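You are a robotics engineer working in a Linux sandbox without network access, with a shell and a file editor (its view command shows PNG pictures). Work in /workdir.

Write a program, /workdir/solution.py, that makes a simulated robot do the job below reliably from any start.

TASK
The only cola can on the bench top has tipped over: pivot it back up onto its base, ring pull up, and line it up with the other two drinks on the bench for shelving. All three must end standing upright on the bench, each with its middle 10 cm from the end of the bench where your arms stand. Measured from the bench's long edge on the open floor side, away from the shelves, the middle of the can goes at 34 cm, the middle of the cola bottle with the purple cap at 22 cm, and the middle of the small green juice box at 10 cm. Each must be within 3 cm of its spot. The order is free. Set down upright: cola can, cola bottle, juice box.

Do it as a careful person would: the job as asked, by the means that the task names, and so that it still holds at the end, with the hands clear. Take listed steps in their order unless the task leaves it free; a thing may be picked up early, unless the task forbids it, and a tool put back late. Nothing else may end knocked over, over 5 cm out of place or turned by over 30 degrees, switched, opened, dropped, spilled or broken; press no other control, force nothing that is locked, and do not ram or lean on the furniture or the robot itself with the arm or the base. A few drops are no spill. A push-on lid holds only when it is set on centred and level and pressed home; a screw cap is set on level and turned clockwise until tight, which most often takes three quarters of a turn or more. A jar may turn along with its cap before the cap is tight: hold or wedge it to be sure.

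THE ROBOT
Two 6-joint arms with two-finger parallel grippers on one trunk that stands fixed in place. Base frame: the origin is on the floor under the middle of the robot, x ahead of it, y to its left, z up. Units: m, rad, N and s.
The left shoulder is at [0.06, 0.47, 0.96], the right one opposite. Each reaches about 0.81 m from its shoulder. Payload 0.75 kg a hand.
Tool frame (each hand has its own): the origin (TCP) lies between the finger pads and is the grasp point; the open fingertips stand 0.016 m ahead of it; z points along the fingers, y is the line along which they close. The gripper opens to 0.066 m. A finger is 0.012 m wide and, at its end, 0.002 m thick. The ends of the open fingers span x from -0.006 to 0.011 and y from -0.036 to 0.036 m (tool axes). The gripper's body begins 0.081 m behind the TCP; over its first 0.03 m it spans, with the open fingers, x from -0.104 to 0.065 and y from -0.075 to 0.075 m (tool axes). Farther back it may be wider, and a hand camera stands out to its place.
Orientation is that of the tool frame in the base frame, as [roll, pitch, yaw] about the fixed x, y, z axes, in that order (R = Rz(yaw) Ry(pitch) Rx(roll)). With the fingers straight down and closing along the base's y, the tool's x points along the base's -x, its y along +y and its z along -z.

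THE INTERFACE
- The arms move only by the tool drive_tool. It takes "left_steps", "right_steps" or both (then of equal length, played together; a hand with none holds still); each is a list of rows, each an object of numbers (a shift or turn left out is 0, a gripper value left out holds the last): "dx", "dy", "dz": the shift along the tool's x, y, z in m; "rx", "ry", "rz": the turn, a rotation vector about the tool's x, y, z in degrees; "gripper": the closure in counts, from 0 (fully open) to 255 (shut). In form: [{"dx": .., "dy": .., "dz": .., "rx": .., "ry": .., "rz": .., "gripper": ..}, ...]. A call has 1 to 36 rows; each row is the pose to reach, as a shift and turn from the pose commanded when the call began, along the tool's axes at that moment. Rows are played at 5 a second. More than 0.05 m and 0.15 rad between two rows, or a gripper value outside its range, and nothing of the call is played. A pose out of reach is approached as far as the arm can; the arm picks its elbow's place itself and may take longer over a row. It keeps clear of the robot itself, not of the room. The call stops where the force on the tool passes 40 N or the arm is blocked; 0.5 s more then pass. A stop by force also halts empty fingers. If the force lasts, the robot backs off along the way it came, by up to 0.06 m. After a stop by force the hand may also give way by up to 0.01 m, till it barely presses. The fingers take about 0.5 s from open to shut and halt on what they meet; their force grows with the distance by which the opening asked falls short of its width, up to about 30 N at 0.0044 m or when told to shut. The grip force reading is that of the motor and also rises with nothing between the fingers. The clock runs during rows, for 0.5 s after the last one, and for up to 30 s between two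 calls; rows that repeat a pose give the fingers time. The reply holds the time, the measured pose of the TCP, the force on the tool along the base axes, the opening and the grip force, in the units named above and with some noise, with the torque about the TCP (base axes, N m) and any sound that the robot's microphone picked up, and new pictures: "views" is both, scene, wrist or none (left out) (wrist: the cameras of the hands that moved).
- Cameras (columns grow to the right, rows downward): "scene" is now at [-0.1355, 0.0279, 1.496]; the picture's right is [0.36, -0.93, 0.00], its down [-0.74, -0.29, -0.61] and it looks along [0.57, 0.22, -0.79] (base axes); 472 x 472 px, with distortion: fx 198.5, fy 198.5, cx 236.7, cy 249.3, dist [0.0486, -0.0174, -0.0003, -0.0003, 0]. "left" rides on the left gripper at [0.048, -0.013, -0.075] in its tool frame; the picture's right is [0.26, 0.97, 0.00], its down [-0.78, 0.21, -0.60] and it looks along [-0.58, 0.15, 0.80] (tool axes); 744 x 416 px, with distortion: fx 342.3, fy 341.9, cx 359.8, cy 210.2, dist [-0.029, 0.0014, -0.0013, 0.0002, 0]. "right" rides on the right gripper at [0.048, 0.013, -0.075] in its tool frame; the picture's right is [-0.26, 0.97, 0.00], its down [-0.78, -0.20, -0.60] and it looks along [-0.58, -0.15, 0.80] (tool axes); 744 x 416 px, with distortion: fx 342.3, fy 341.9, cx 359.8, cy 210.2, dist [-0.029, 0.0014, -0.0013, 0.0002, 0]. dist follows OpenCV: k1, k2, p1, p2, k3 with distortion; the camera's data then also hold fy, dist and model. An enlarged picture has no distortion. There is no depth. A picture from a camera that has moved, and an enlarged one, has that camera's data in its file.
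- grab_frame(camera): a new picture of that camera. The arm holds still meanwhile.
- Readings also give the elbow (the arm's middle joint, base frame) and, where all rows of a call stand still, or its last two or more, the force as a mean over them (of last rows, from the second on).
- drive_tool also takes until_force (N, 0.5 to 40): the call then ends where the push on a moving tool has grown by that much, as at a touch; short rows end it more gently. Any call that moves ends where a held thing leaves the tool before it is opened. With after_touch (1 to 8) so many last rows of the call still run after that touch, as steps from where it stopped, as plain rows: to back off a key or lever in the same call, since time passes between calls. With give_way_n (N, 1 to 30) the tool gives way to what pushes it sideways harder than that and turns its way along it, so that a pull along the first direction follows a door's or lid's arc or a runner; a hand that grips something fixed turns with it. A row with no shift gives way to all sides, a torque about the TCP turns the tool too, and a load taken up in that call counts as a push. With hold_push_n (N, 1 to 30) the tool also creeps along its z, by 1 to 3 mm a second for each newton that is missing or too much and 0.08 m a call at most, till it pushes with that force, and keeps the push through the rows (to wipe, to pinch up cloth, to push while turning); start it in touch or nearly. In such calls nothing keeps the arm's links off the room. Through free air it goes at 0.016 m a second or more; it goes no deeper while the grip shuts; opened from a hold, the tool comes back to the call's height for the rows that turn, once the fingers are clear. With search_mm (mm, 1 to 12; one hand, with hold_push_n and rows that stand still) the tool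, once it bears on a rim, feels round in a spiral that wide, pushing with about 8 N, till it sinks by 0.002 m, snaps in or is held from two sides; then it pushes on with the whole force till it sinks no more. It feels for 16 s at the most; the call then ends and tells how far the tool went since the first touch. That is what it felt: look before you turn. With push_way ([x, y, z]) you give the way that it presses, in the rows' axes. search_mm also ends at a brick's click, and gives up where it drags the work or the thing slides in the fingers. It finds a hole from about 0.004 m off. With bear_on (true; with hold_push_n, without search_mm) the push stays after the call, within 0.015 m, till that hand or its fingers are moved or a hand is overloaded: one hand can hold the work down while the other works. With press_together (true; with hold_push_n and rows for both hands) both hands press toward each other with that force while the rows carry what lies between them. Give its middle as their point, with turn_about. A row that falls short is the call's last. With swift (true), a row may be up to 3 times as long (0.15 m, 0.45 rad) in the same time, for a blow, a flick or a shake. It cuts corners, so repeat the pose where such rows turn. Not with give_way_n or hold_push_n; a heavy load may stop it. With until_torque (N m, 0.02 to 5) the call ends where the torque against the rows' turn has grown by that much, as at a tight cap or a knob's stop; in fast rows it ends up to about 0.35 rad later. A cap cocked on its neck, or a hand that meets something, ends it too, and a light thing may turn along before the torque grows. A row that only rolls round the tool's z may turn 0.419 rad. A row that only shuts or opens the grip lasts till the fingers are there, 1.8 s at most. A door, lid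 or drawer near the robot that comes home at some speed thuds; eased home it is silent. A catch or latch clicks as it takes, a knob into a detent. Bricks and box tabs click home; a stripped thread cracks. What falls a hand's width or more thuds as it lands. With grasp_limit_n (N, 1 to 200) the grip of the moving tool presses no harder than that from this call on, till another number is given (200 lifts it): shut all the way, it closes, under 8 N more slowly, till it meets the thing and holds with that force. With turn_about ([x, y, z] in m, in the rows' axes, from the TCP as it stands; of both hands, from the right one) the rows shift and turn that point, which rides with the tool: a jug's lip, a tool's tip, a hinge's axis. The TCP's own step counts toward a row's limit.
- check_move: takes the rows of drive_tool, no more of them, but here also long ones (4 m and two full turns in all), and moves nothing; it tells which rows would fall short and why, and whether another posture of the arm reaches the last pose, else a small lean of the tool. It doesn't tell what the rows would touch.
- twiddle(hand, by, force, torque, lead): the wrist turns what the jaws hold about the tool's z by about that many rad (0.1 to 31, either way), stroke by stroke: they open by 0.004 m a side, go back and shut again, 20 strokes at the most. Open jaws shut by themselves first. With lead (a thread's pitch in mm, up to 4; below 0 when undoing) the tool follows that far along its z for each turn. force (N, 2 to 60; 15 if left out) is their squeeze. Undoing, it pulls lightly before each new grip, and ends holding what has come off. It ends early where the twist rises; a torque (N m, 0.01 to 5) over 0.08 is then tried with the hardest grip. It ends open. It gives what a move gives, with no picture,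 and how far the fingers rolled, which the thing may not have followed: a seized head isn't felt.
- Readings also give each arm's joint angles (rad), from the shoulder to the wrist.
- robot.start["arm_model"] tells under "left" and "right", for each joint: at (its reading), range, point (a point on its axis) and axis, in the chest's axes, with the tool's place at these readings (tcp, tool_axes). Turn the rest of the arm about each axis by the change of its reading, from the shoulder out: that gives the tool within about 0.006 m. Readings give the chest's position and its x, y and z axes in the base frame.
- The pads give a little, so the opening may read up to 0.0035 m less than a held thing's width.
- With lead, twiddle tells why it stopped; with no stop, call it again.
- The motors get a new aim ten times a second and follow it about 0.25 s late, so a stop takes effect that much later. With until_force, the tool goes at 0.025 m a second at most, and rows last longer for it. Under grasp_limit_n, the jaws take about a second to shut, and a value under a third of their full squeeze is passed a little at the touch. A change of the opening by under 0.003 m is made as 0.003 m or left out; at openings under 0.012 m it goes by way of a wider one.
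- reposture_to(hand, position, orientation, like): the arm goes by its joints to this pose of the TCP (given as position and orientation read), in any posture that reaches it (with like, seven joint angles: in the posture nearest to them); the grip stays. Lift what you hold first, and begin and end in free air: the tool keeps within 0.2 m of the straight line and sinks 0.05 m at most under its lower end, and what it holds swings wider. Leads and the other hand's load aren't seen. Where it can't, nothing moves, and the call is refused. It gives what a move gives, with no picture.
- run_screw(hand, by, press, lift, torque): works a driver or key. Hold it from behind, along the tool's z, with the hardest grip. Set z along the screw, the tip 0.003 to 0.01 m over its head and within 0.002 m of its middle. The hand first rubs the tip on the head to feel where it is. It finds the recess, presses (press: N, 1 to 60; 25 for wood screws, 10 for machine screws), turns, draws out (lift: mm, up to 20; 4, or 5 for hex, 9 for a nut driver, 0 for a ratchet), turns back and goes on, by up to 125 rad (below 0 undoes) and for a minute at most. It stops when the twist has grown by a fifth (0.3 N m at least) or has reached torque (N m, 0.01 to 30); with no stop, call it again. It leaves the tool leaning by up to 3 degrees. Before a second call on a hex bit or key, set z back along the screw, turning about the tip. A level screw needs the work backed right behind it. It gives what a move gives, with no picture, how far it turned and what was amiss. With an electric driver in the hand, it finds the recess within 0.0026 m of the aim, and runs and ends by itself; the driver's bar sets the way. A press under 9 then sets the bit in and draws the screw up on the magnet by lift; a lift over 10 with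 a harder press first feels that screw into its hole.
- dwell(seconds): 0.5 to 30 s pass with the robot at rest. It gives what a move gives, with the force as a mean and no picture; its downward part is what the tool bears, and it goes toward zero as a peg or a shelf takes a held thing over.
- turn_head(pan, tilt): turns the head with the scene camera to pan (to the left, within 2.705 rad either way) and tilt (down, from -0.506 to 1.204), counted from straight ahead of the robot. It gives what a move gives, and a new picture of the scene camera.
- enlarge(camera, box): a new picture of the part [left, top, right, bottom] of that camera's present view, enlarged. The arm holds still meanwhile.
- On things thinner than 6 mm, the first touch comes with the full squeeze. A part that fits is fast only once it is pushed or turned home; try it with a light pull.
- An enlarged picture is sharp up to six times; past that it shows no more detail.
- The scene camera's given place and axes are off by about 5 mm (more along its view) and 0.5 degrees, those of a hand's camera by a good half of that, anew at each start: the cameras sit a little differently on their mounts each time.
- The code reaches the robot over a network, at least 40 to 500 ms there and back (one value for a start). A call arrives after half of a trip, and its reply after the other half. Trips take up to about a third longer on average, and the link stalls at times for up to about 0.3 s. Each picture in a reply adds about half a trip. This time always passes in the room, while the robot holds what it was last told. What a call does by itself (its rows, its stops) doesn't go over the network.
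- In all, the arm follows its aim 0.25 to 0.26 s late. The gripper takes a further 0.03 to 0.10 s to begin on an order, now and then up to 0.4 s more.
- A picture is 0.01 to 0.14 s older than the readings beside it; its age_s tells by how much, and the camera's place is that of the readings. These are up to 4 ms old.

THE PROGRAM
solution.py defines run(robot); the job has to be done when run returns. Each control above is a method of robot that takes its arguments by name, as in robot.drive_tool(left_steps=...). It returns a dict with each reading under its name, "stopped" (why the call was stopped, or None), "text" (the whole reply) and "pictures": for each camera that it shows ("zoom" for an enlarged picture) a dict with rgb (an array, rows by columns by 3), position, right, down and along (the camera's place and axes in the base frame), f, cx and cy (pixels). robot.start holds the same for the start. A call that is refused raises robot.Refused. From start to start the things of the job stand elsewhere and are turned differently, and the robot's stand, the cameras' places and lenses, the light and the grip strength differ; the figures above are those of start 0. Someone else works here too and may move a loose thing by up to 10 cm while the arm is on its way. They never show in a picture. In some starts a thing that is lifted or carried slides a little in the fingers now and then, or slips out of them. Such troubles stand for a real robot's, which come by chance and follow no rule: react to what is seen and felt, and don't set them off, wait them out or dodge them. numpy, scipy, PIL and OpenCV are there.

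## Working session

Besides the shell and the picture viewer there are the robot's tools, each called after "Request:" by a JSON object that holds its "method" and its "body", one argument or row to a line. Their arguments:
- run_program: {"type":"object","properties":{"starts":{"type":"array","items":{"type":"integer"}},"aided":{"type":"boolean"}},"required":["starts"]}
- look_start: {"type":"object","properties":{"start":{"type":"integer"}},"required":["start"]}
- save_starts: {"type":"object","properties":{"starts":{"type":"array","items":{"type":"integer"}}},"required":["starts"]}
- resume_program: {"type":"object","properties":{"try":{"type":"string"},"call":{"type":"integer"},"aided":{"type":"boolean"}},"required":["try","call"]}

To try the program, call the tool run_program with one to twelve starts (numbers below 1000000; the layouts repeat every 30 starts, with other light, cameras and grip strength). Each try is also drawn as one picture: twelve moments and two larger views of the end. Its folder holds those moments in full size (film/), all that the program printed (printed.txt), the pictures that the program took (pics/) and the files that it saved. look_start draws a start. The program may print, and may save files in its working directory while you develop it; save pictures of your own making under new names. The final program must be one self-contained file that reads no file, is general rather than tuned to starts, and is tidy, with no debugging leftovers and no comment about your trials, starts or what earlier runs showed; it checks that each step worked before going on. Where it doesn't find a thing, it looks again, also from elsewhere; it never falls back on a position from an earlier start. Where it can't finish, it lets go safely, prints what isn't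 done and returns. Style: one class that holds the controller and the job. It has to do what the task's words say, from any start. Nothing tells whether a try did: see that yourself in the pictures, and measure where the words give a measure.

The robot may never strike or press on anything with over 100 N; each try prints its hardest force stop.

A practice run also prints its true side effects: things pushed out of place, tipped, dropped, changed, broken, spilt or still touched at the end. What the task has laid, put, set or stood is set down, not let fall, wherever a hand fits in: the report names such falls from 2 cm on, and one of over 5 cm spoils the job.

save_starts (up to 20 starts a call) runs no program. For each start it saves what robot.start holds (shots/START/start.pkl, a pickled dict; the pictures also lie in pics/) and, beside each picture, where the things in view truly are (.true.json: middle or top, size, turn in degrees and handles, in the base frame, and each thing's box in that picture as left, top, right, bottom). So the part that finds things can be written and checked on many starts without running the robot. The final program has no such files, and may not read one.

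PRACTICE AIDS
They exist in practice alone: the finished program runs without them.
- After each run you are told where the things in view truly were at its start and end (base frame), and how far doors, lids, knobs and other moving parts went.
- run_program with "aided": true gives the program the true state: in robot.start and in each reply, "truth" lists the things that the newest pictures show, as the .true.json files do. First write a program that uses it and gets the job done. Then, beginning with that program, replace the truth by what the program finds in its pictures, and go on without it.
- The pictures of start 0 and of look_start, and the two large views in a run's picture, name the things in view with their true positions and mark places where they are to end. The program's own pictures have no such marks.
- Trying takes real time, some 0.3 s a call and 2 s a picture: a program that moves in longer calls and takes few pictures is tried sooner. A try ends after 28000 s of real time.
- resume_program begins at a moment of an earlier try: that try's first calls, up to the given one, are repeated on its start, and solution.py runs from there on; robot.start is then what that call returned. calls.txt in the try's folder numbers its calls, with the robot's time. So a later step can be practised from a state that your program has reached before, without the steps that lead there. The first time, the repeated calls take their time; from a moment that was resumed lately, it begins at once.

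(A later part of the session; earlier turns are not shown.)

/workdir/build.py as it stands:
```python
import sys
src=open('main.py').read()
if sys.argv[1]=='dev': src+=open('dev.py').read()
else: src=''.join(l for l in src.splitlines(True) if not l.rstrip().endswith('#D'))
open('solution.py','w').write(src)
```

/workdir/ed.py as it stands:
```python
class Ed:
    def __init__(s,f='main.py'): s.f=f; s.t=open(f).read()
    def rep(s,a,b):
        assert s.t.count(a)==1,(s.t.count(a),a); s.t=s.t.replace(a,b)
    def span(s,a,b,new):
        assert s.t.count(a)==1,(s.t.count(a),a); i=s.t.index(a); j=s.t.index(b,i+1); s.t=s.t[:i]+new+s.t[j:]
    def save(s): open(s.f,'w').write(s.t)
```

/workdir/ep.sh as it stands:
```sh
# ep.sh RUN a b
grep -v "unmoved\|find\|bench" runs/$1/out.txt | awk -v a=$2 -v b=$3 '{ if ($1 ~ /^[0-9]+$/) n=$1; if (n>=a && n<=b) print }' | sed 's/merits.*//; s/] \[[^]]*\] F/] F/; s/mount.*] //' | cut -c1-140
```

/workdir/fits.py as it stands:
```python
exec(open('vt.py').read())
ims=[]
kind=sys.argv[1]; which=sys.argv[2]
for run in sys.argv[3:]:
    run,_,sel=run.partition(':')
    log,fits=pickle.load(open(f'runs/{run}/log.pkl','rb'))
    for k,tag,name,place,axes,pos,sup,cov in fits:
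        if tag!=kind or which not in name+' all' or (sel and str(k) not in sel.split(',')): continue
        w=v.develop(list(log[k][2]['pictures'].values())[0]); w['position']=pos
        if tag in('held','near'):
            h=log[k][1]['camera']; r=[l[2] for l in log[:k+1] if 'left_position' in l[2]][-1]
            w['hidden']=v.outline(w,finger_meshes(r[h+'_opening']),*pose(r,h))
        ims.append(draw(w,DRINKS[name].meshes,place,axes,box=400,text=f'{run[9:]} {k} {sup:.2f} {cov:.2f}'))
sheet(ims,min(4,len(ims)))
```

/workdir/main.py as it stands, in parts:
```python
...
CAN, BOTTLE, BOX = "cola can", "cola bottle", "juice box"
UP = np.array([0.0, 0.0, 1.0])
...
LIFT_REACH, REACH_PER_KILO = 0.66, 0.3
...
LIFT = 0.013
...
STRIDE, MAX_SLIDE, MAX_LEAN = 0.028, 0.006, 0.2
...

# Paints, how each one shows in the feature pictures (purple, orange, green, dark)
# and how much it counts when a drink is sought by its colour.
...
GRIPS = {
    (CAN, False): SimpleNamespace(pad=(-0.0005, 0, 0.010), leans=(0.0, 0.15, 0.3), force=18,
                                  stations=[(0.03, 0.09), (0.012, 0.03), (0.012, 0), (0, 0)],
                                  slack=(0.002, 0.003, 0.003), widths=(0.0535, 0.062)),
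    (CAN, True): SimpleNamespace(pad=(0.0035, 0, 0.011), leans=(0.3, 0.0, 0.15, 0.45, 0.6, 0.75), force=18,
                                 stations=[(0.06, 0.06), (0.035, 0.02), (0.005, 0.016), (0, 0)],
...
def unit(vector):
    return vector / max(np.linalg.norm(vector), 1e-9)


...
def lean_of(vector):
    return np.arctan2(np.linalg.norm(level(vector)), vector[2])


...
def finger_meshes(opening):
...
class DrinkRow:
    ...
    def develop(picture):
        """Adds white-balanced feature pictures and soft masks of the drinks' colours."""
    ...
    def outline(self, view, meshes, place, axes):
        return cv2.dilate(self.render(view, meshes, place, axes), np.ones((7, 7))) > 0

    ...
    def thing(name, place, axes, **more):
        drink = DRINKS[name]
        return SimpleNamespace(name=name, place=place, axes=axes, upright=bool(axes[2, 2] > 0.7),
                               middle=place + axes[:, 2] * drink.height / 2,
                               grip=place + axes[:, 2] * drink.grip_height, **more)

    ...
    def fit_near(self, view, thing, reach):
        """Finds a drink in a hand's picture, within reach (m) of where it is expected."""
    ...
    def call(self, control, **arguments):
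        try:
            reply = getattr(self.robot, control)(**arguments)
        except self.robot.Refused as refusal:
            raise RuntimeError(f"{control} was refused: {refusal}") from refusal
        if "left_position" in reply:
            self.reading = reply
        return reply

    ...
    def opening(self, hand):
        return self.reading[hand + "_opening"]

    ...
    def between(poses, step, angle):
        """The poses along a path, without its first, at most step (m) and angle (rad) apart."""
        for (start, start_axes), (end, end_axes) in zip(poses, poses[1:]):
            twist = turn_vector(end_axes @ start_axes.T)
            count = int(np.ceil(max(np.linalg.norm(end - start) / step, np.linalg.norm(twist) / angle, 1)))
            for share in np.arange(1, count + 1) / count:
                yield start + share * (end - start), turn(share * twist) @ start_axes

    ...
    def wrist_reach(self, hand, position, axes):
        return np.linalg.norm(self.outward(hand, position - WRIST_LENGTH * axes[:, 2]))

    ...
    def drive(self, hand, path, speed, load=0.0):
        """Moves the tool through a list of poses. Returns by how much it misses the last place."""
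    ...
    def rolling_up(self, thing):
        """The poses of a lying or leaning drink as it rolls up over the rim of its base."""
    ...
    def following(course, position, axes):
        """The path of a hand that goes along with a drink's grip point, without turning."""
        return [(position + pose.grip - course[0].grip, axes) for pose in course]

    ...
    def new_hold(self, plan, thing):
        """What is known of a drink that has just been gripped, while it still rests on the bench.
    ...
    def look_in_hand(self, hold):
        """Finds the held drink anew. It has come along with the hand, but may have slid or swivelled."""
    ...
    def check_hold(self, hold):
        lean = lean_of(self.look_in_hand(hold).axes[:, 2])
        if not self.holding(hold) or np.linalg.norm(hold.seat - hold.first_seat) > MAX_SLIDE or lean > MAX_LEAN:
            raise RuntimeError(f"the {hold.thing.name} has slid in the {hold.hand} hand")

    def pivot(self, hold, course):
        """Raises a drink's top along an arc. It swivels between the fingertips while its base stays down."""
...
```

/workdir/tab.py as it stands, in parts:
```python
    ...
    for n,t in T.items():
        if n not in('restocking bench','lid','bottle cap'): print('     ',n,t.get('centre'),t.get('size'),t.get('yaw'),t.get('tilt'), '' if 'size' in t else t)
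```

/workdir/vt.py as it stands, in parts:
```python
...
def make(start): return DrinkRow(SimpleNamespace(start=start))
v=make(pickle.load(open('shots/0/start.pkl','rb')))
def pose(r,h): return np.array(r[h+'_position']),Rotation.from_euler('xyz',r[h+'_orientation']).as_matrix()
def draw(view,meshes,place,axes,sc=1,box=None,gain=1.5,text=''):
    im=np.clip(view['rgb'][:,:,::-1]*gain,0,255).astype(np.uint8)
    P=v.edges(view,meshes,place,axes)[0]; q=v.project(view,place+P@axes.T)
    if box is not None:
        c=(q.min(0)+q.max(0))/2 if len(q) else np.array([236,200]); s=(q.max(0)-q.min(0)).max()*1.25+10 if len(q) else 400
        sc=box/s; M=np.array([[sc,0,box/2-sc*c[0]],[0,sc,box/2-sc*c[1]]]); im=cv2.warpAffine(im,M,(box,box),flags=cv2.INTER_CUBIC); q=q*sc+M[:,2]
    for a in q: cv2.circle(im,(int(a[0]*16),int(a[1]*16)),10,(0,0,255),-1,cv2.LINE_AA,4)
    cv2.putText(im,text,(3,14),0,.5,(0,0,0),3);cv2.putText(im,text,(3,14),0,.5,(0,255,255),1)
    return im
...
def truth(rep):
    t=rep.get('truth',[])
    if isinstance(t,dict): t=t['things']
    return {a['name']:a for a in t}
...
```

View /workdir/v/b.png

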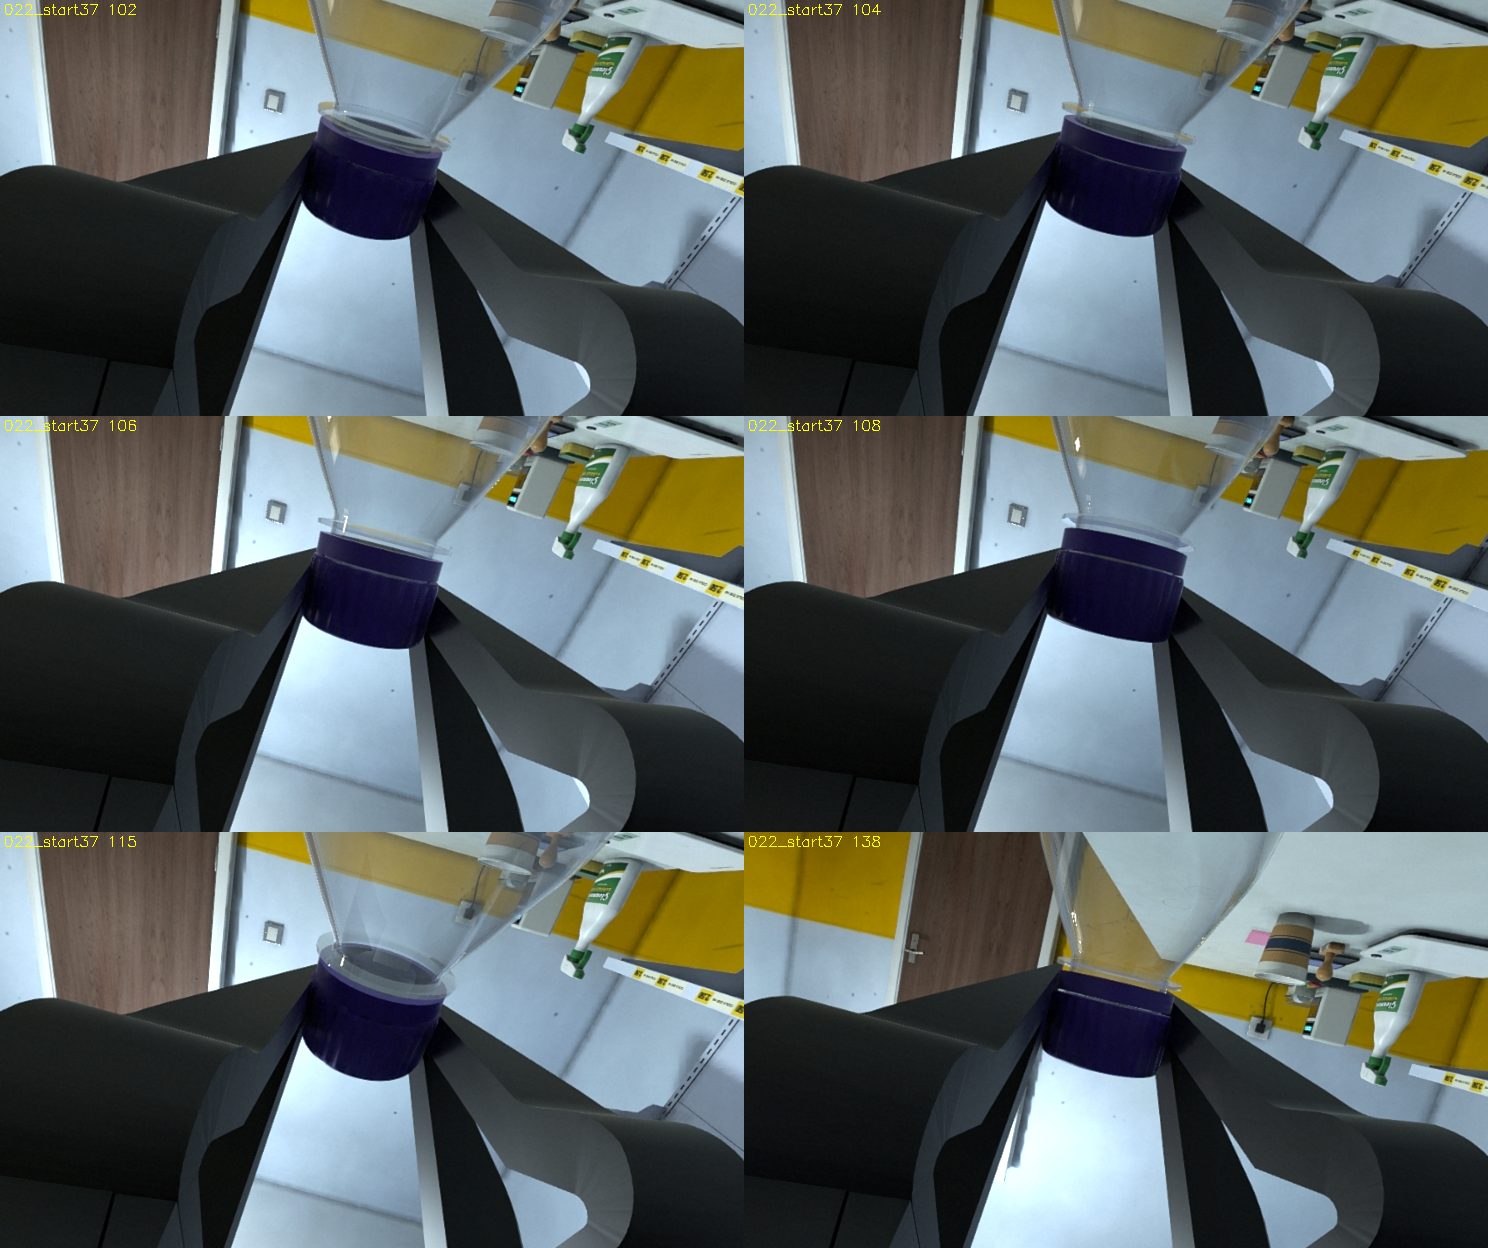

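```bash
cd /workdir && cat > t17.py <<'EOF'
# replay in-hand looks offline: t17.py NAME RUNS
exec(open('vt.py').read())
name={'can':CAN,'bottle':BOTTLE,'box':BOX}[sys.argv[1]]; top={CAN:'ring pull',BOTTLE:'bottle cap',BOX:'lid'}[name]
errs=[]; t0=time.time()
for run in sorted(sum((glob.glob('runs/'+a) for a in sys.argv[2:]),[])):
    log,fits=pickle.load(open(run+'/log.pkl','rb')); d=make(log[0][2]); hold=None; out=[]
    for k,tag,n,place,axes,pos,sup,cov in fits:
        if n!=name: continue
        if tag=='near': last=d.thing(n,place,axes); hold=None
        if tag!='held' or not last.upright: continue
        h=log[k][1]['camera']; d.reading=[l[2] for l in log[:k+1] if 'left_position' in l[2]][-1]
        w=d.develop(log[k][2]['pictures'][h]); w['position']=pos; w['hidden']=d.outline(w,finger_meshes(d.opening(h)),*d.pose(h))
        d.hand_view=lambda hand:w
        if hold is None:
            up=d.thing(n,last.place,np.eye(3))
            hold=d.new_hold(SimpleNamespace(hand=h,grip=GRIPS[n,True],thing=up,course=[up]),last); out.append('| l%.1f'%lean_of(-d.pose(h)[1][:,2])); continue
        t=d.look_in_hand(hold); T=truth(log[k][2])
        if top not in T or n not in T: continue
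        ax=unit(np.subtract(T[top]['centre'],T[n]['centre'])); ahead=unit(np.cross(d.pose(h)[1][:,1],UP))
        out.append('%.0f/%.0f'%(np.degrees(t.axes[:,2]@ahead),np.degrees(ax@ahead))); errs.append(np.degrees(np.linalg.norm(t.axes[:,2]-ax)))
    print(run[5:],*out)
print('rms %.1f max %.1f  %.2fs each'%(np.sqrt(np.mean(np.square(errs))),max(errs),(time.time()-t0)/len(errs)))
EOF
python t17.py bottle '022_start*'
```

```text
022_start13 | l0.9 -1/-2 -0/-1 -0/-1 -1/-1 -1/-1 -1/-1 -1/-1 -1/-1 -1/-1
022_start17 | l0.9 0/-1 -0/-1 -0/-1 -0/-1 -0/-1 -0/-1 -0/-0 -0/-0 -1/-1 -1/-0 -1/-0 -1/0
022_start18 | l0.9 -1/-3 -1/-1 -1/-3 -1/-2 -1/-2 -1/-1 -1/-1 -1/-1 -1/-1 -1/-2
022_start20 | l0.9 -0/-3 -1/-3 -2/-3 -1/-3 -1/-3 -2/-3 -1/-2 -2/-3 -2/-3 -2/-2 | l0.9 -0/-0 -1/-1 -1/-1 -1/-1
022_start22 | l1.4 -0/-2 0/-2 1/-1 1/-0 | l1.1 -1/-3 -1/-3 -1/-4 -1/-3 -2/-3 -2/-4 -2/-4 -2/-3 -2/-3 -2/-2
022_start24 | l0.9 -0/-1 1/-2 2/-1 2/-0 3/1 3/0 4/1 3/2 4/1 4/1 4/1 | l0.9 -0/-1 -1/-2 -2/-2 -1/-1
022_start25 | l0.9 -1/-2 -2/-2 -1/-2 -1/-1 -1/-1 -1/-2 -1/-2 -1/-2 -1/-2 -1/-2 -0/-1
022_start28 | l1.0 -1/-5 -2/-4 -3/-5 -3/-4 -3/-3 -3/-3 -3/-3 -3/-3 -3/-3 -4/-3
022_start29 | l1.0 -1/-2 -1/-2 -1/-1 -1/-1 -0/-2 -0/-1 0/-2 0/-1 0/-2 0/-2 1/-2 | l0.9 0/-1 -1/-1 -1/-1 -1/-1
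022_start32 | l1.4 -0/-2 -1/-3 -1/-2 -1/-3 -1/-3 -1/-2 -1/-2 -1/-3 -1/-3 -1/-2 -1/-2 -1/-2
022_start37 | l1.4 -10/-4 -10/-10 -19/-16 -18/-16 6/9 | l1.1 -1/-2 -2/-5 -2/-4 -2/-5 -3/-5 -3/-4 -3/-4 -3/-4 -3/-4 -3/-3 | l0.9 -1/-1 -0/-0 -0/-0 0/-1
022_start6 | l1.2 -2/-5 -3/-5 -3/-4 -4/-5 -4/-5 -5/-5 -5/-5 -5/-5 -5/-5 -5/-5 -5/-5 -4/-4 | l0.9 1/0 0/-3 -1/-2 -1/-2
rms 1.7 max 5.9  0.29s each
```

```bash
cd /workdir && cat > e1.py <<'EOF'
from ed import Ed
e=Ed()
e.rep('''    def fit_near(self, view, thing, reach):
        """Finds a drink in a hand's picture, within reach (m) of where it is expected."""''','''    def fit_near(self, view, thing, reach, play=0.05):
        """Finds a drink in a hand's picture, within reach (m) of its expected place and play (rad) of its lean."""''')
e.rep('[0.01, 0.01, 0.01, 0.05, 0.05, 0.12]','[0.01, 0.01, 0.01, play, play, 0.12]')
e.rep('@ hold.tare.T), 0.02)','@ hold.tare.T), 0.02, PLAY)')
e.rep('(0, -0.2, 0.2, -0.4, 0.4)','SWIVELS')
e.rep('LIFT = 0.013\n','LIFT = 0.013\nimport os; PLAY, SWIVELS = eval(os.environ.get("PS", "0.05,(0,)"))\n')
e.save()
EOF
python e1.py; for ps in "0.15,(0,-.2,.2)" "0.4,(0,-.2,.2)" "0.05,(0,-.07,.07,-.14,.14,-.28,.28)" "0.12,(0,-.1,.1,-.25,.25)"; do echo $ps; (PS=$ps python t17.py bottle '022_start*' | tail -3) & (for n in can box; do PS=$ps python t17.py $n '022_start*' | tail -1; done) ; wait; done
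```

```text
0.15,(0,-.2,.2)
rms 1.3 max 3.4  0.31s each
022_start37 | l1.4 -3/-4 -7/-10 -13/-16 -14/-16 7/9 | l1.1 -2/-2 -3/-5 -3/-4 -3/-5 -4/-5 -4/-4 -4/-4 -4/-4 -4/-4 -3/-3 | l0.9 -1/-1 -1/-0 -1/-0 0/-1
022_start6 | l1.2 -4/-5 -5/-5 -5/-4 -5/-5 -5/-5 -5/-5 -5/-5 -5/-5 -6/-5 -5/-5 -5/-5 -4/-4 | l0.9 1/0 -1/-3 -2/-2 -1/-2
rms 1.4 max 4.7  0.19s each
rms 1.6 max 7.0  0.31s each
0.4,(0,-.2,.2)
rms 1.7 max 4.1  0.34s each
022_start37 | l1.4 -2/-4 -5/-10 -12/-16 -12/-16 6/9 | l1.1 -2/-2 -4/-5 -3/-4 -3/-5 -4/-5 -4/-4 -4/-4 -4/-4 -4/-4 -3/-3 | l0.9 -1/-1 -1/-0 -1/-0 0/-1
022_start6 | l1.2 -5/-5 -5/-5 -5/-4 -5/-5 -5/-5 -5/-5 -5/-5 -5/-5 -5/-5 -5/-5 -5/-5 -4/-4 | l0.9 1/0 -1/-3 -2/-2 -1/-2
rms 2.1 max 12.0  0.20s each
rms 1.6 max 7.0  0.33s each
0.05,(0,-.07,.07,-.14,.14,-.28,.28)
rms 1.4 max 2.7  0.75s each
022_start37 | l1.4 -8/-4 -11/-10 -15/-16 -16/-16 0/9 | l1.1 -1/-2 -4/-5 -4/-4 -4/-5 -4/-5 -4/-4 -3/-4 -3/-4 -3/-4 -3/-3 | l0.9 -1/-1 -0/-0 -0/-0 0/-1
022_start6 | l1.2 -4/-5 -4/-5 -4/-4 -5/-5 -5/-5 -5/-5 -5/-5 -5/-5 -5/-5 -5/-5 -5/-5 -4/-4 | l0.9 1/0 -1/-3 -1/-2 -1/-2
rms 2.0 max 8.4  0.46s each
rms 1.5 max 6.8  0.68s each
0.12,(0,-.1,.1,-.25,.25)
rms 1.7 max 4.7  0.48s each
022_start37 | l1.4 -6/-4 -11/-10 -16/-16 -17/-16 -0/9 | l1.1 -2/-2 -3/-5 -3/-4 -3/-5 -4/-5 -4/-4 -4/-4 -3/-4 -3/-4 -3/-3 | l0.9 -1/-1 -1/-0 -1/-0 -0/-1
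022_start6 | l1.2 -4/-5 -4/-5 -4/-4 -5/-5 -5/-5 -5/-5 -5/-5 -5/-5 -5/-5 -5/-5 -5/-5 -4/-4 | l0.9 1/0 -1/-3 -2/-2 -1/-2
rms 1.7 max 9.0  0.29s each
rms 1.6 max 7.0  0.46s each
```

```bash
cd /workdir && cat > e1.py <<'EOF'
from ed import Ed
e=Ed()
e.rep('0.02, PLAY)','0.02, 0.15)')
e.rep('for swivel in SWIVELS','for swivel in (0, -0.2, 0.2, -0.4, 0.4)')
e.span('LIFT = 0.013\nimport os','# A carried drink','LIFT, SKIM = 0.013, 0.004\n')
e.rep('0.66, 0.3\n','0.66, 0.36\n')
e.rep('1.2, 1.4), force=18,','1.2, 1.4), force=26,')
e.span('''        place, lift = self.pose(hand)[0], 0.0
''','''            place = onward''','''        place, lift = self.pose(hand)[0], SKIM
        for onward, axes in self.between(self.following(course, *self.pose(hand)), STRIDE, 1):
            if lift < LIFT and self.wrist_reach(hand, place, axes) < LIFT_REACH - REACH_PER_KILO * load:
                lift = LIFT
                for _ in range(2):
                    if self.drive(hand, [(place + UP * lift, axes)], 0.02, load)[2] > -LIFT / 2:
                        break
                self.check_hold(hold)
''')
e.rep('''                    down = False
                    self.pivot(hold, self.rolling_up(thing))
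''','''                    down, course = False, self.rolling_up(thing)
                    self.pivot(hold, course[:len(course) // 2 + 1])
''')
e.rep('it is righted for as long as it leans, and set down.','while it leans, it is righted half way and set down.')
e.save()
EOF
python e1.py && python build.py dev && python -c "import solution"
```

```text
(no output)
```

Request:
{"method": "run_program", "body": {
  "starts": [37,22,67,62,45,49,52,97],
  "aided": true
}}

```text
start 37: the program ran to its end; ended at 252 s after 190 calls; force stops 0; side effects: none; picture: runs/023_start37/film.png
truly, at the start (base frame, m): cola can middle [0.453, 0.364, 0.833], turned 45.0 degrees; restocking bench top [1.22, 0.245, 0.8], turned 90.0 degrees; cola bottle middle [0.671, 0.068, 0.913], turned -68.0 degrees; juice box middle [0.605, -0.046, 0.859], turned -53.0 degrees; lid middle [0.605, -0.046, 0.916], turned -53.0 degrees; bottle cap middle [0.671, 0.068, 1.021], turned -68.0 degrees
truly, at the end (base frame, m): cola can middle [0.441, 0.223, 0.858], turned 51.0 degrees; restocking bench top [1.22, 0.245, 0.8], turned 90.0 degrees; cola bottle middle [0.456, 0.108, 0.913], turned -68.0 degrees; juice box middle [0.446, -0.018, 0.859], turned -54.0 degrees; ring pull middle [0.441, 0.222, 0.914], turned to -0.0 degrees (shut 0.0, open 100.0); bottle cap middle [0.456, 0.108, 1.021], turned -68.0 degrees; lid middle [0.446, -0.018, 0.916], turned -54.0 degrees
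truly, parts that move: ring pull turns from 0 (shut) to 100 (open) degrees: -0 at the start, -0 to -0 on the way, -0 at the end; left bench drawer slides from 0 (shut) to 380 (open) mm: 0 at the start, 0 to 0 on the way, 0 at the end
Done: all three drinks stand on their spots.

start 22: the program ran to its end; ended at 173 s after 182 calls; force stops 0; side effects: none; picture: runs/023_start22/film.png
truly, at the start (base frame, m): cola can middle [0.453, 0.315, 0.833], turned 45.0 degrees; restocking bench top [1.22, 0.195, 0.8], turned 90.0 degrees; cola bottle middle [0.663, 0.094, 0.913], turned 179.0 degrees; juice box middle [0.517, -0.081, 0.859], turned 89.0 degrees; lid middle [0.517, -0.081, 0.916], turned 89.0 degrees; ring pull middle [0.413, 0.355, 0.834], turned to -0.0 degrees (shut 0.0, open 100.0); bottle cap middle [0.663, 0.094, 1.021], turned 179.0 degrees
truly, at the end (base frame, m): cola can middle [0.444, 0.166, 0.858], turned 54.0 degrees; restocking bench top [1.22, 0.195, 0.8], turned 90.0 degrees; cola bottle middle [0.431, 0.051, 0.913], turned 180.0 degrees; juice box middle [0.439, -0.071, 0.859], turned 88.0 degrees; lid middle [0.439, -0.071, 0.916], turned 88.0 degrees; ring pull middle [0.445, 0.166, 0.914], turned to -0.0 degrees (shut 0.0, open 100.0); bottle cap middle [0.431, 0.051, 1.021], turned 180.0 degrees
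truly, parts that move: ring pull turns from 0 (shut) to 100 (open) degrees: -0 at the start, -0 to -0 on the way, -0 at the end; left bench drawer slides from 0 (shut) to 380 (open) mm: 0 at the start, 0 to 0 on the way, 0 at the end
Done: all three drinks stand on their spots.

start 67: the program ran to its end; ended at 212 s after 219 calls; force stops 0; side effects: none; picture: runs/023_start67/film.png
truly, at the start (base frame, m): cola can middle [0.453, 0.364, 0.833], turned 45.0 degrees; restocking bench top [1.22, 0.245, 0.8], turned 90.0 degrees; cola bottle middle [0.671, 0.068, 0.913], turned -68.0 degrees; juice box middle [0.605, -0.046, 0.859], turned -53.0 degrees; bottle cap middle [0.671, 0.068, 1.021], turned -68.0 degrees; lid middle [0.605, -0.046, 0.916], turned -53.0 degrees
truly, at the end (base frame, m): cola can middle [0.44, 0.218, 0.858], turned 51.0 degrees; restocking bench top [1.22, 0.245, 0.8], turned 90.0 degrees; cola bottle middle [0.445, 0.098, 0.913], turned -73.0 degrees; juice box middle [0.441, -0.016, 0.859], turned -53.0 degrees; ring pull middle [0.44, 0.218, 0.914], turned to -0.0 degrees (shut 0.0, open 100.0); bottle cap middle [0.445, 0.098, 1.021], turned -72.0 degrees; lid middle [0.441, -0.016, 0.916], turned -53.0 degrees
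truly, parts that move: ring pull turns from 0 (shut) to 100 (open) degrees: -0 at the start, -0 to -0 on the way, -0 at the end; left bench drawer slides from 0 (shut) to 380 (open) mm: 0 at the start, 0 to 0 on the way, 0 at the end
Done: all three drinks stand on their spots.

start 62: the program ran to its end; ended at 284 s after 237 calls; force stops 1, the hardest at 40 N; side effects: none; picture: runs/023_start62/film.png
truly, at the start (base frame, m): cola can middle [0.453, 0.364, 0.833], turned 45.0 degrees; restocking bench top [1.22, 0.245, 0.8], turned 90.0 degrees; cola bottle middle [0.678, 0.092, 0.913], turned -14.0 degrees; juice box middle [0.524, -0.081, 0.859], turned -30.0 degrees; lid middle [0.524, -0.081, 0.916], turned -30.0 degrees; bottle cap middle [0.678, 0.092, 1.021], turned -14.0 degrees
truly, at the end (base frame, m): cola can middle [0.447, 0.22, 0.858], turned 59.0 degrees; restocking bench top [1.22, 0.245, 0.8], turned 90.0 degrees; cola bottle middle [0.447, 0.102, 0.913], turned -15.0 degrees; juice box middle [0.441, -0.017, 0.859], turned -34.0 degrees; ring pull middle [0.447, 0.22, 0.914], turned to -0.0 degrees (shut 0.0, open 100.0); bottle cap middle [0.447, 0.102, 1.021], turned -15.0 degrees; lid middle [0.441, -0.017, 0.916], turned -34.0 degrees
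truly, parts that move: ring pull turns from 0 (shut) to 100 (open) degrees: -0 at the start, -0 to -0 on the way, -0 at the end; left bench drawer slides from 0 (shut) to 380 (open) mm: 0 at the start, 0 to 0 on the way, 0 at the end
Looking again, as the juice box has slid in the right hand
Looking again, as the left arm stopped in row 3 (left hand): the force on the tool passed its limit at 40 N (the readings are from after the stop); the commanded pose is now the measured one
Done: all three drinks stand on their spots.

start 45: the program ran to its end; ended at 214 s after 184 calls; force stops 0; side effects: none; picture: runs/023_start45/film.png
truly, at the start (base frame, m): cola can middle [0.403, 0.314, 0.833], turned 45.0 degrees; restocking bench top [1.17, 0.195, 0.8], turned 90.0 degrees; cola bottle middle [0.596, 0.015, 0.913], turned -139.0 degrees; juice box middle [0.51, -0.139, 0.859], turned -177.0 degrees; bottle cap middle [0.596, 0.015, 1.021], turned -139.0 degrees; lid middle [0.51, -0.139, 0.916], turned -177.0 degrees
truly, at the end (base frame, m): cola can middle [0.391, 0.169, 0.858], turned 52.0 degrees; restocking bench top [1.17, 0.195, 0.8], turned 90.0 degrees; cola bottle middle [0.402, 0.06, 0.913], turned -142.0 degrees; juice box middle [0.393, -0.07, 0.859], turned -178.0 degrees; lid middle [0.393, -0.07, 0.916], turned -178.0 degrees; ring pull middle [0.391, 0.168, 0.914], turned to -0.0 degrees (shut 0.0, open 100.0); bottle cap middle [0.402, 0.06, 1.021], turned -142.0 degrees
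truly, parts that move: ring pull turns from 0 (shut) to 100 (open) degrees: -0 at the start, -0 to -0 on the way, -0 at the end; left bench drawer slides from 0 (shut) to 380 (open) mm: 0 at the start, 0 to 0 on the way, 0 at the end
Done: all three drinks stand on their spots.

start 49: the program ran to its end; ended at 235 s after 180 calls; force stops 0; side effects: none; picture: runs/023_start49/film.png
truly, at the start (base frame, m): cola can middle [0.403, 0.314, 0.833], turned 45.0 degrees; restocking bench top [1.17, 0.195, 0.8], turned 90.0 degrees; cola bottle middle [0.636, 0.039, 0.913], turned -66.0 degrees; juice box middle [0.544, -0.097, 0.859], turned -33.0 degrees; lid middle [0.544, -0.097, 0.916], turned -33.0 degrees; bottle cap middle [0.636, 0.039, 1.021], turned -66.0 degrees
truly, at the end (base frame, m): cola can middle [0.391, 0.169, 0.858], turned 52.0 degrees; restocking bench top [1.17, 0.195, 0.8], turned 90.0 degrees; cola bottle middle [0.386, 0.056, 0.913], turned -69.0 degrees; juice box middle [0.388, -0.068, 0.859], turned -34.0 degrees; lid middle [0.388, -0.068, 0.916], turned -34.0 degrees; ring pull middle [0.392, 0.168, 0.914], turned to -0.0 degrees (shut 0.0, open 100.0); bottle cap middle [0.386, 0.056, 1.021], turned -69.0 degrees
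truly, parts that move: ring pull turns from 0 (shut) to 100 (open) degrees: -0 at the start, -0 to -0 on the way, -0 at the end; left bench drawer slides from 0 (shut) to 380 (open) mm: 0 at the start, 0 to 0 on the way, 0 at the end
Done: all three drinks stand on their spots.

start 52: the program ran to its end; ended at 229 s after 177 calls; force stops 0; side effects: none; picture: runs/023_start52/film.png
truly, at the start (base frame, m): cola can middle [0.453, 0.314, 0.833], turned 45.0 degrees; restocking bench top [1.22, 0.195, 0.8], turned 90.0 degrees; cola bottle middle [0.663, 0.094, 0.913], turned 179.0 degrees; juice box middle [0.517, -0.081, 0.859], turned 89.0 degrees; lid middle [0.517, -0.081, 0.916], turned 89.0 degrees; bottle cap middle [0.663, 0.094, 1.021], turned 179.0 degrees
truly, at the end (base frame, m): cola can middle [0.439, 0.166, 0.858], turned 56.0 degrees; restocking bench top [1.22, 0.195, 0.8], turned 90.0 degrees; cola bottle middle [0.425, 0.05, 0.913], turned 174.0 degrees; juice box middle [0.439, -0.069, 0.859], turned 89.0 degrees; lid middle [0.439, -0.069, 0.916], turned 89.0 degrees; ring pull middle [0.44, 0.165, 0.914], turned to -0.0 degrees (shut 0.0, open 100.0); bottle cap middle [0.425, 0.05, 1.021], turned 174.0 degrees
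truly, parts that move: ring pull turns from 0 (shut) to 100 (open) degrees: -0 at the start, -0 to -0 on the way, -0 at the end
Done: all three drinks stand on their spots.

start 97: the program ran to its end; ended at 359 s after 247 calls; force stops 1, the hardest at 40 N; side effects: none; picture: runs/023_start97/film.png
truly, at the start (base frame, m): cola can middle [0.453, 0.365, 0.833], turned 45.0 degrees; restocking bench top [1.22, 0.245, 0.8], turned 90.0 degrees; cola bottle middle [0.671, 0.068, 0.913], turned -67.0 degrees; juice box middle [0.605, -0.046, 0.859], turned -53.0 degrees; lid middle [0.605, -0.046, 0.916], turned -53.0 degrees; bottle cap middle [0.671, 0.068, 1.021], turned -67.0 degrees
truly, at the end (base frame, m): cola can middle [0.438, 0.217, 0.858], turned 50.0 degrees; restocking bench top [1.22, 0.245, 0.8], turned 90.0 degrees; cola bottle middle [0.441, 0.107, 0.913], turned -67.0 degrees; juice box middle [0.44, -0.018, 0.859], turned -53.0 degrees; ring pull middle [0.438, 0.216, 0.914], turned to -0.0 degrees (shut 0.0, open 100.0); bottle cap middle [0.441, 0.107, 1.021], turned -67.0 degrees; lid middle [0.44, -0.018, 0.916], turned -53.0 degrees
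truly, parts that move: ring pull turns from 0 (shut) to 100 (open) degrees: -0 at the start, -0 to -0 on the way, -0 at the end; left bench drawer slides from 0 (shut) to 380 (open) mm: 0 at the start, 0 to 0 on the way, 0 at the end
Looking again, as the juice box has slid in the right hand
Looking again, as the juice box has slid in the right hand
Looking again, as the left arm stopped in row 4 (left hand): the force on the tool passed its limit at 40 N (the readings are from after the stop); the commanded pose is now the measured one
Done: all three drinks stand on their spots.
```

```bash
cd /workdir; for s in 62 97; do echo == $s; n=$(grep "ABORT.*force" runs/023_start$s/out.txt | cut -d' ' -f1); sh ep.sh 023_start$s $((n-9)) $((n+8)); done; python t17.py bottle '023_start*'; for s in 37 52 45; do tail -3 runs/023_start$s/out.txt | grep bottle; grep bench runs/023_start$s/out.txt | tail -1; done
```

```text
== 62
173 211.8 grip left 255 [ 672.9  103.  1012.5] 27.70 26.00 None
175 211.8 held left seat [ 2.6 -0.4 -2.4] lean [4.2 2.7] 5.06 
      TRUE cola bottle [653.  94. 913.] yaw -15.0 tilt 1
176 214.5 drive left [ 646.2  104.  1011.9] miss [-0.2 -0.1 -4.6] F [26.5, -18.2, -11.9] 27.70 el 1.28 rows 4
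      TRUE cola bottle [652.  95. 913.] yaw -15.0 tilt 1
177 214.5 held left seat [ 2.5 -0.2 -3. ] lean [-0.  -0.3] 0.31 
      TRUE cola bottle [626.  94. 913.] yaw -15.0 tilt 1
178 216.7 drive left [ 620.1  104.6 1011.3] miss [ 0.3 -0.7 -5.2] F [25.3, -20.2, -12.7] 27.70 el 1.40 rows 3
179 216.7 held left seat [-1.9  0.6  0.3] lean [-6.5 -0.5] 6.55 
      TRUE cola bottle [599.  94. 913.] yaw -15.0 tilt 1
180 218.9 drive left [ 592.4  105.5 1010.7] miss [-0.9 -0.9 -5.8] F [25.7, -22.2, -15.6] 27.70 el 1.51 rows 3
      TRUE cola bottle [599.  94. 914.] yaw -15.0 tilt 1
181 218.9 held left seat [-0.1 -0.  -1.3] lean [-2.9 -0.3] 2.89 
      TRUE cola bottle [574.  98. 913.] yaw -16.0 tilt 1
182 221.3 ABORT the left arm stopped in row 3 (left hand): the force on the tool passed its limit at 40 N (the readings are from after the s
183 221.3 held left seat [ 2.4 -0.4 -2.9] lean [ 0.4 -0.6] 0.72 
184 223.2 drive left [ 568.5  107.9 1008.6] miss [ 0.9 -1.   3.4] F [1.9, -1.9, 6.1] 27.50 el 1.62 rows 2
185 224.4 drive left [ 568.8  108.7 1008.7] miss [ 1.2 -0.2  4.1] F [7.6, -7.1, 6.9] 27.50 el 1.62 rows 2
      TRUE cola bottle [574.  99. 913.] yaw -16.0 tilt 1
186 225.3 drive left [ 568.6  109.5 1008.9] miss [-0.2  0.8 -1.7] F [-0.9, 1.8, 1.2] 27.50 el 1.62 rows 1
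187 225.3 held left seat [ 1.8 -0.2 -2.7] lean [ 0.2 -0.6] 0.66 
      TRUE cola bottle [575.  98. 913.] yaw -16.0 tilt 0
188 227.4 grip left 0 [ 567.9  110.2 1006.6] 65.50 0.00 None
      TRUE cola bottle [575.  97. 913.] yaw -16.0 tilt 0
190 229.5 drive left [ 567.6  109.9 1041. ] miss [-0.3 -0.3 -0.6] F [-1.1, 1.8, -8.9] 65.50 el 1.59 rows 4
190 229.5 TROUBLE the left arm stopped in row 3 (left hand): the force on the tool passed its limit at 40 N (the readings are from after the
== 97
176 262.0 drive left [ 627.8   77.7 1024.2] miss [ 0.  -1.3 -1. ] F [-16.0, 14.9, -2.5] 66.10 el 1.14 rows 5
178 262.0 near left [-1.2  0.8  1.4] [ 1.5 -1.2  0.1] tool [-14.7   1.5  42. ] 0.85 fit 0.91 0.98
179 265.3 drive left [ 668.5   59.2 1021.9] miss [ 1.4 -1.2 -0.7] F [-23.0, 18.5, -4.6] 66.10 el 0.77 rows 4
181 265.3 near left [-0.2  2.   0.3] [ 0.3 -0.1  0.6] tool [4.1 2.4 0.2] 0.85 fit 0.84 0.98
182 269.2 grip left 255 [ 669.3   59.8 1022.1] 28.50 24.70 None
184 269.2 held left seat [4.4 1.5 0.4] lean [-2.1 -5. ] 5.39 
      TRUE cola bottle [656.  70. 913.] yaw -67.0 tilt 1
185 272.7 ABORT the left arm stopped in row 4 (left hand): the force on the tool passed its limit at 40 N (the readings are from after the s
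186 272.7 held left seat [4.4 1.4 0.1] lean [-0.4 -0.1] 0.39 
      TRUE cola bottle [657.  70. 913.] yaw -66.0 tilt 0
187 275.0 drive left [ 655.1   62.1 1022.1] miss [1.2 0.  3.7] F [-7.6, 4.6, 3.2] 28.50 el 0.89 rows 2
188 276.4 drive left [ 656.3   62.1 1021.8] miss [2.4 0.  3.7] F [8.3, -8.0, 4.7] 28.50 el 0.90 rows 2
189 277.6 drive left [ 655.9   62.6 1021.9] miss [-0.4  0.5 -1.7] F [-9.0, 7.6, -2.5] 28.50 el 0.89 rows 1
190 277.6 held left seat [4.3 1.4 0.1] lean [-0.1  0.1] 0.16 
191 280.1 grip left 0 [ 655.7   62.7 1021.7] 66.10 0.00 None
193 282.6 drive left [ 656.2   62.7 1049.1] miss [ 0.5  0.  -7.6] F [-10.2, 7.7, -7.5] 66.10 el 0.79 rows 4
193 282.6 TROUBLE the left arm stopped in row 4 (left hand): the force on the tool passed its limit at 40 N (the readings are from after the
023_start22 | l1.4 -0/-1 -0/-1 -0/-2 -0/-2 -0/-1 -0/-1 -0/0 3/0 3/0 3/1 3/1 1/1
023_start37 | l1.4 -7/-5 -10/-6 -10/-7 -10/-6 -10/-6 -9/-5 -9/-5 -9/-4 -8/-4 -8/-4 -6/-4 -8/-4
023_start45 | l1.4 -0/-3 -3/-3 -5/-3 -4/-3 -5/-1 -1/-1 -0/-1 1/-1 1/-2 1/-2 1/-2
023_start49 | l1.4 -0/-1 2/-0 2/-1 2/-0 2/-0 -1/-0 -1/-1 -0/0 -0/-0 0/-0 0/-0 1/-0
023_start52 | l1.4 1/-0 1/1 -1/0 -1/1 -2/2 -1/2 -3/3 -4/2 -3/3 -2/2 -1/2 -3/2
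023_start62 | l1.4 0/-1 -3/-1 0/-1 3/-1 -3/-1 | l0.9 -1/-1 -1/-0 -1/-1 -2/-2 -1/-1 -1/-1 -1/-1 -0/-1
023_start67 | l1.4 -4/-5 -5/-6 -6/-6 -7/-5 -7/-5 -6/-4 -6/-4 -5/-4 -5/-3 -5/-3 -5/-3 -4/-3 | l0.9 -2/-3 -2/-2 -2/-1 -2/-1
023_start97 | l1.1 -0/-0 -0/0 | l1.4 -1/-1 -4/-3 -3/-2 -3/-2 -3/-2 -3/-2 -3/-2 -1/-2 -3/-1 -4/-1 -5/-1 -5/-1
rms 2.5 max 6.1  0.32s each
189 247.7 find cola bottle rough 0.77 0.65 True fit 0.64 0.73 True [114.1 223.5]
187 247.7 bench [0.4 0.4] [ 1.  0. -0.  1.] [ 338. -106.]
176 225.7 find cola bottle rough 0.79 0.83 True fit 0.77 0.88 True [ 86.2 221.1]
174 225.7 bench [0.4 0.4] [ 1. -0.  0.  1.] [ 346. -170.]
183 211.3 find cola bottle rough 0.79 0.77 True fit 0.76 0.82 True [109.2 229.5]
181 211.3 bench [0.4 0.4] [1. 0. 0. 1.] [ 290. -172.]
```

```bash
cd /workdir && python - <<'EOF'
import re
s=open('vt.py').read()
s=s.replace("s=(q.max(0)-q.min(0)).max()*1.25+10 if","s=max((q.max(0)-q.min(0)).max()*1.25+10,200 if im.shape[1]>700 else 0) if")
open('vt.py','w').write(s)
EOF
python fits.py held all 023_start62:175,177,179,181 023_start37:$(grep " held " runs/023_start37/out.txt | awk '$1>90 && $1<125 {printf "%s,",$1}' | cut -d, -f1-4) 023_start45:$(grep " held " runs/023_start45/out.txt | tail -13 | awk '{printf "%s,",$1}' | cut -d, -f1,2,4,6)
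```

```text
(no output)
```

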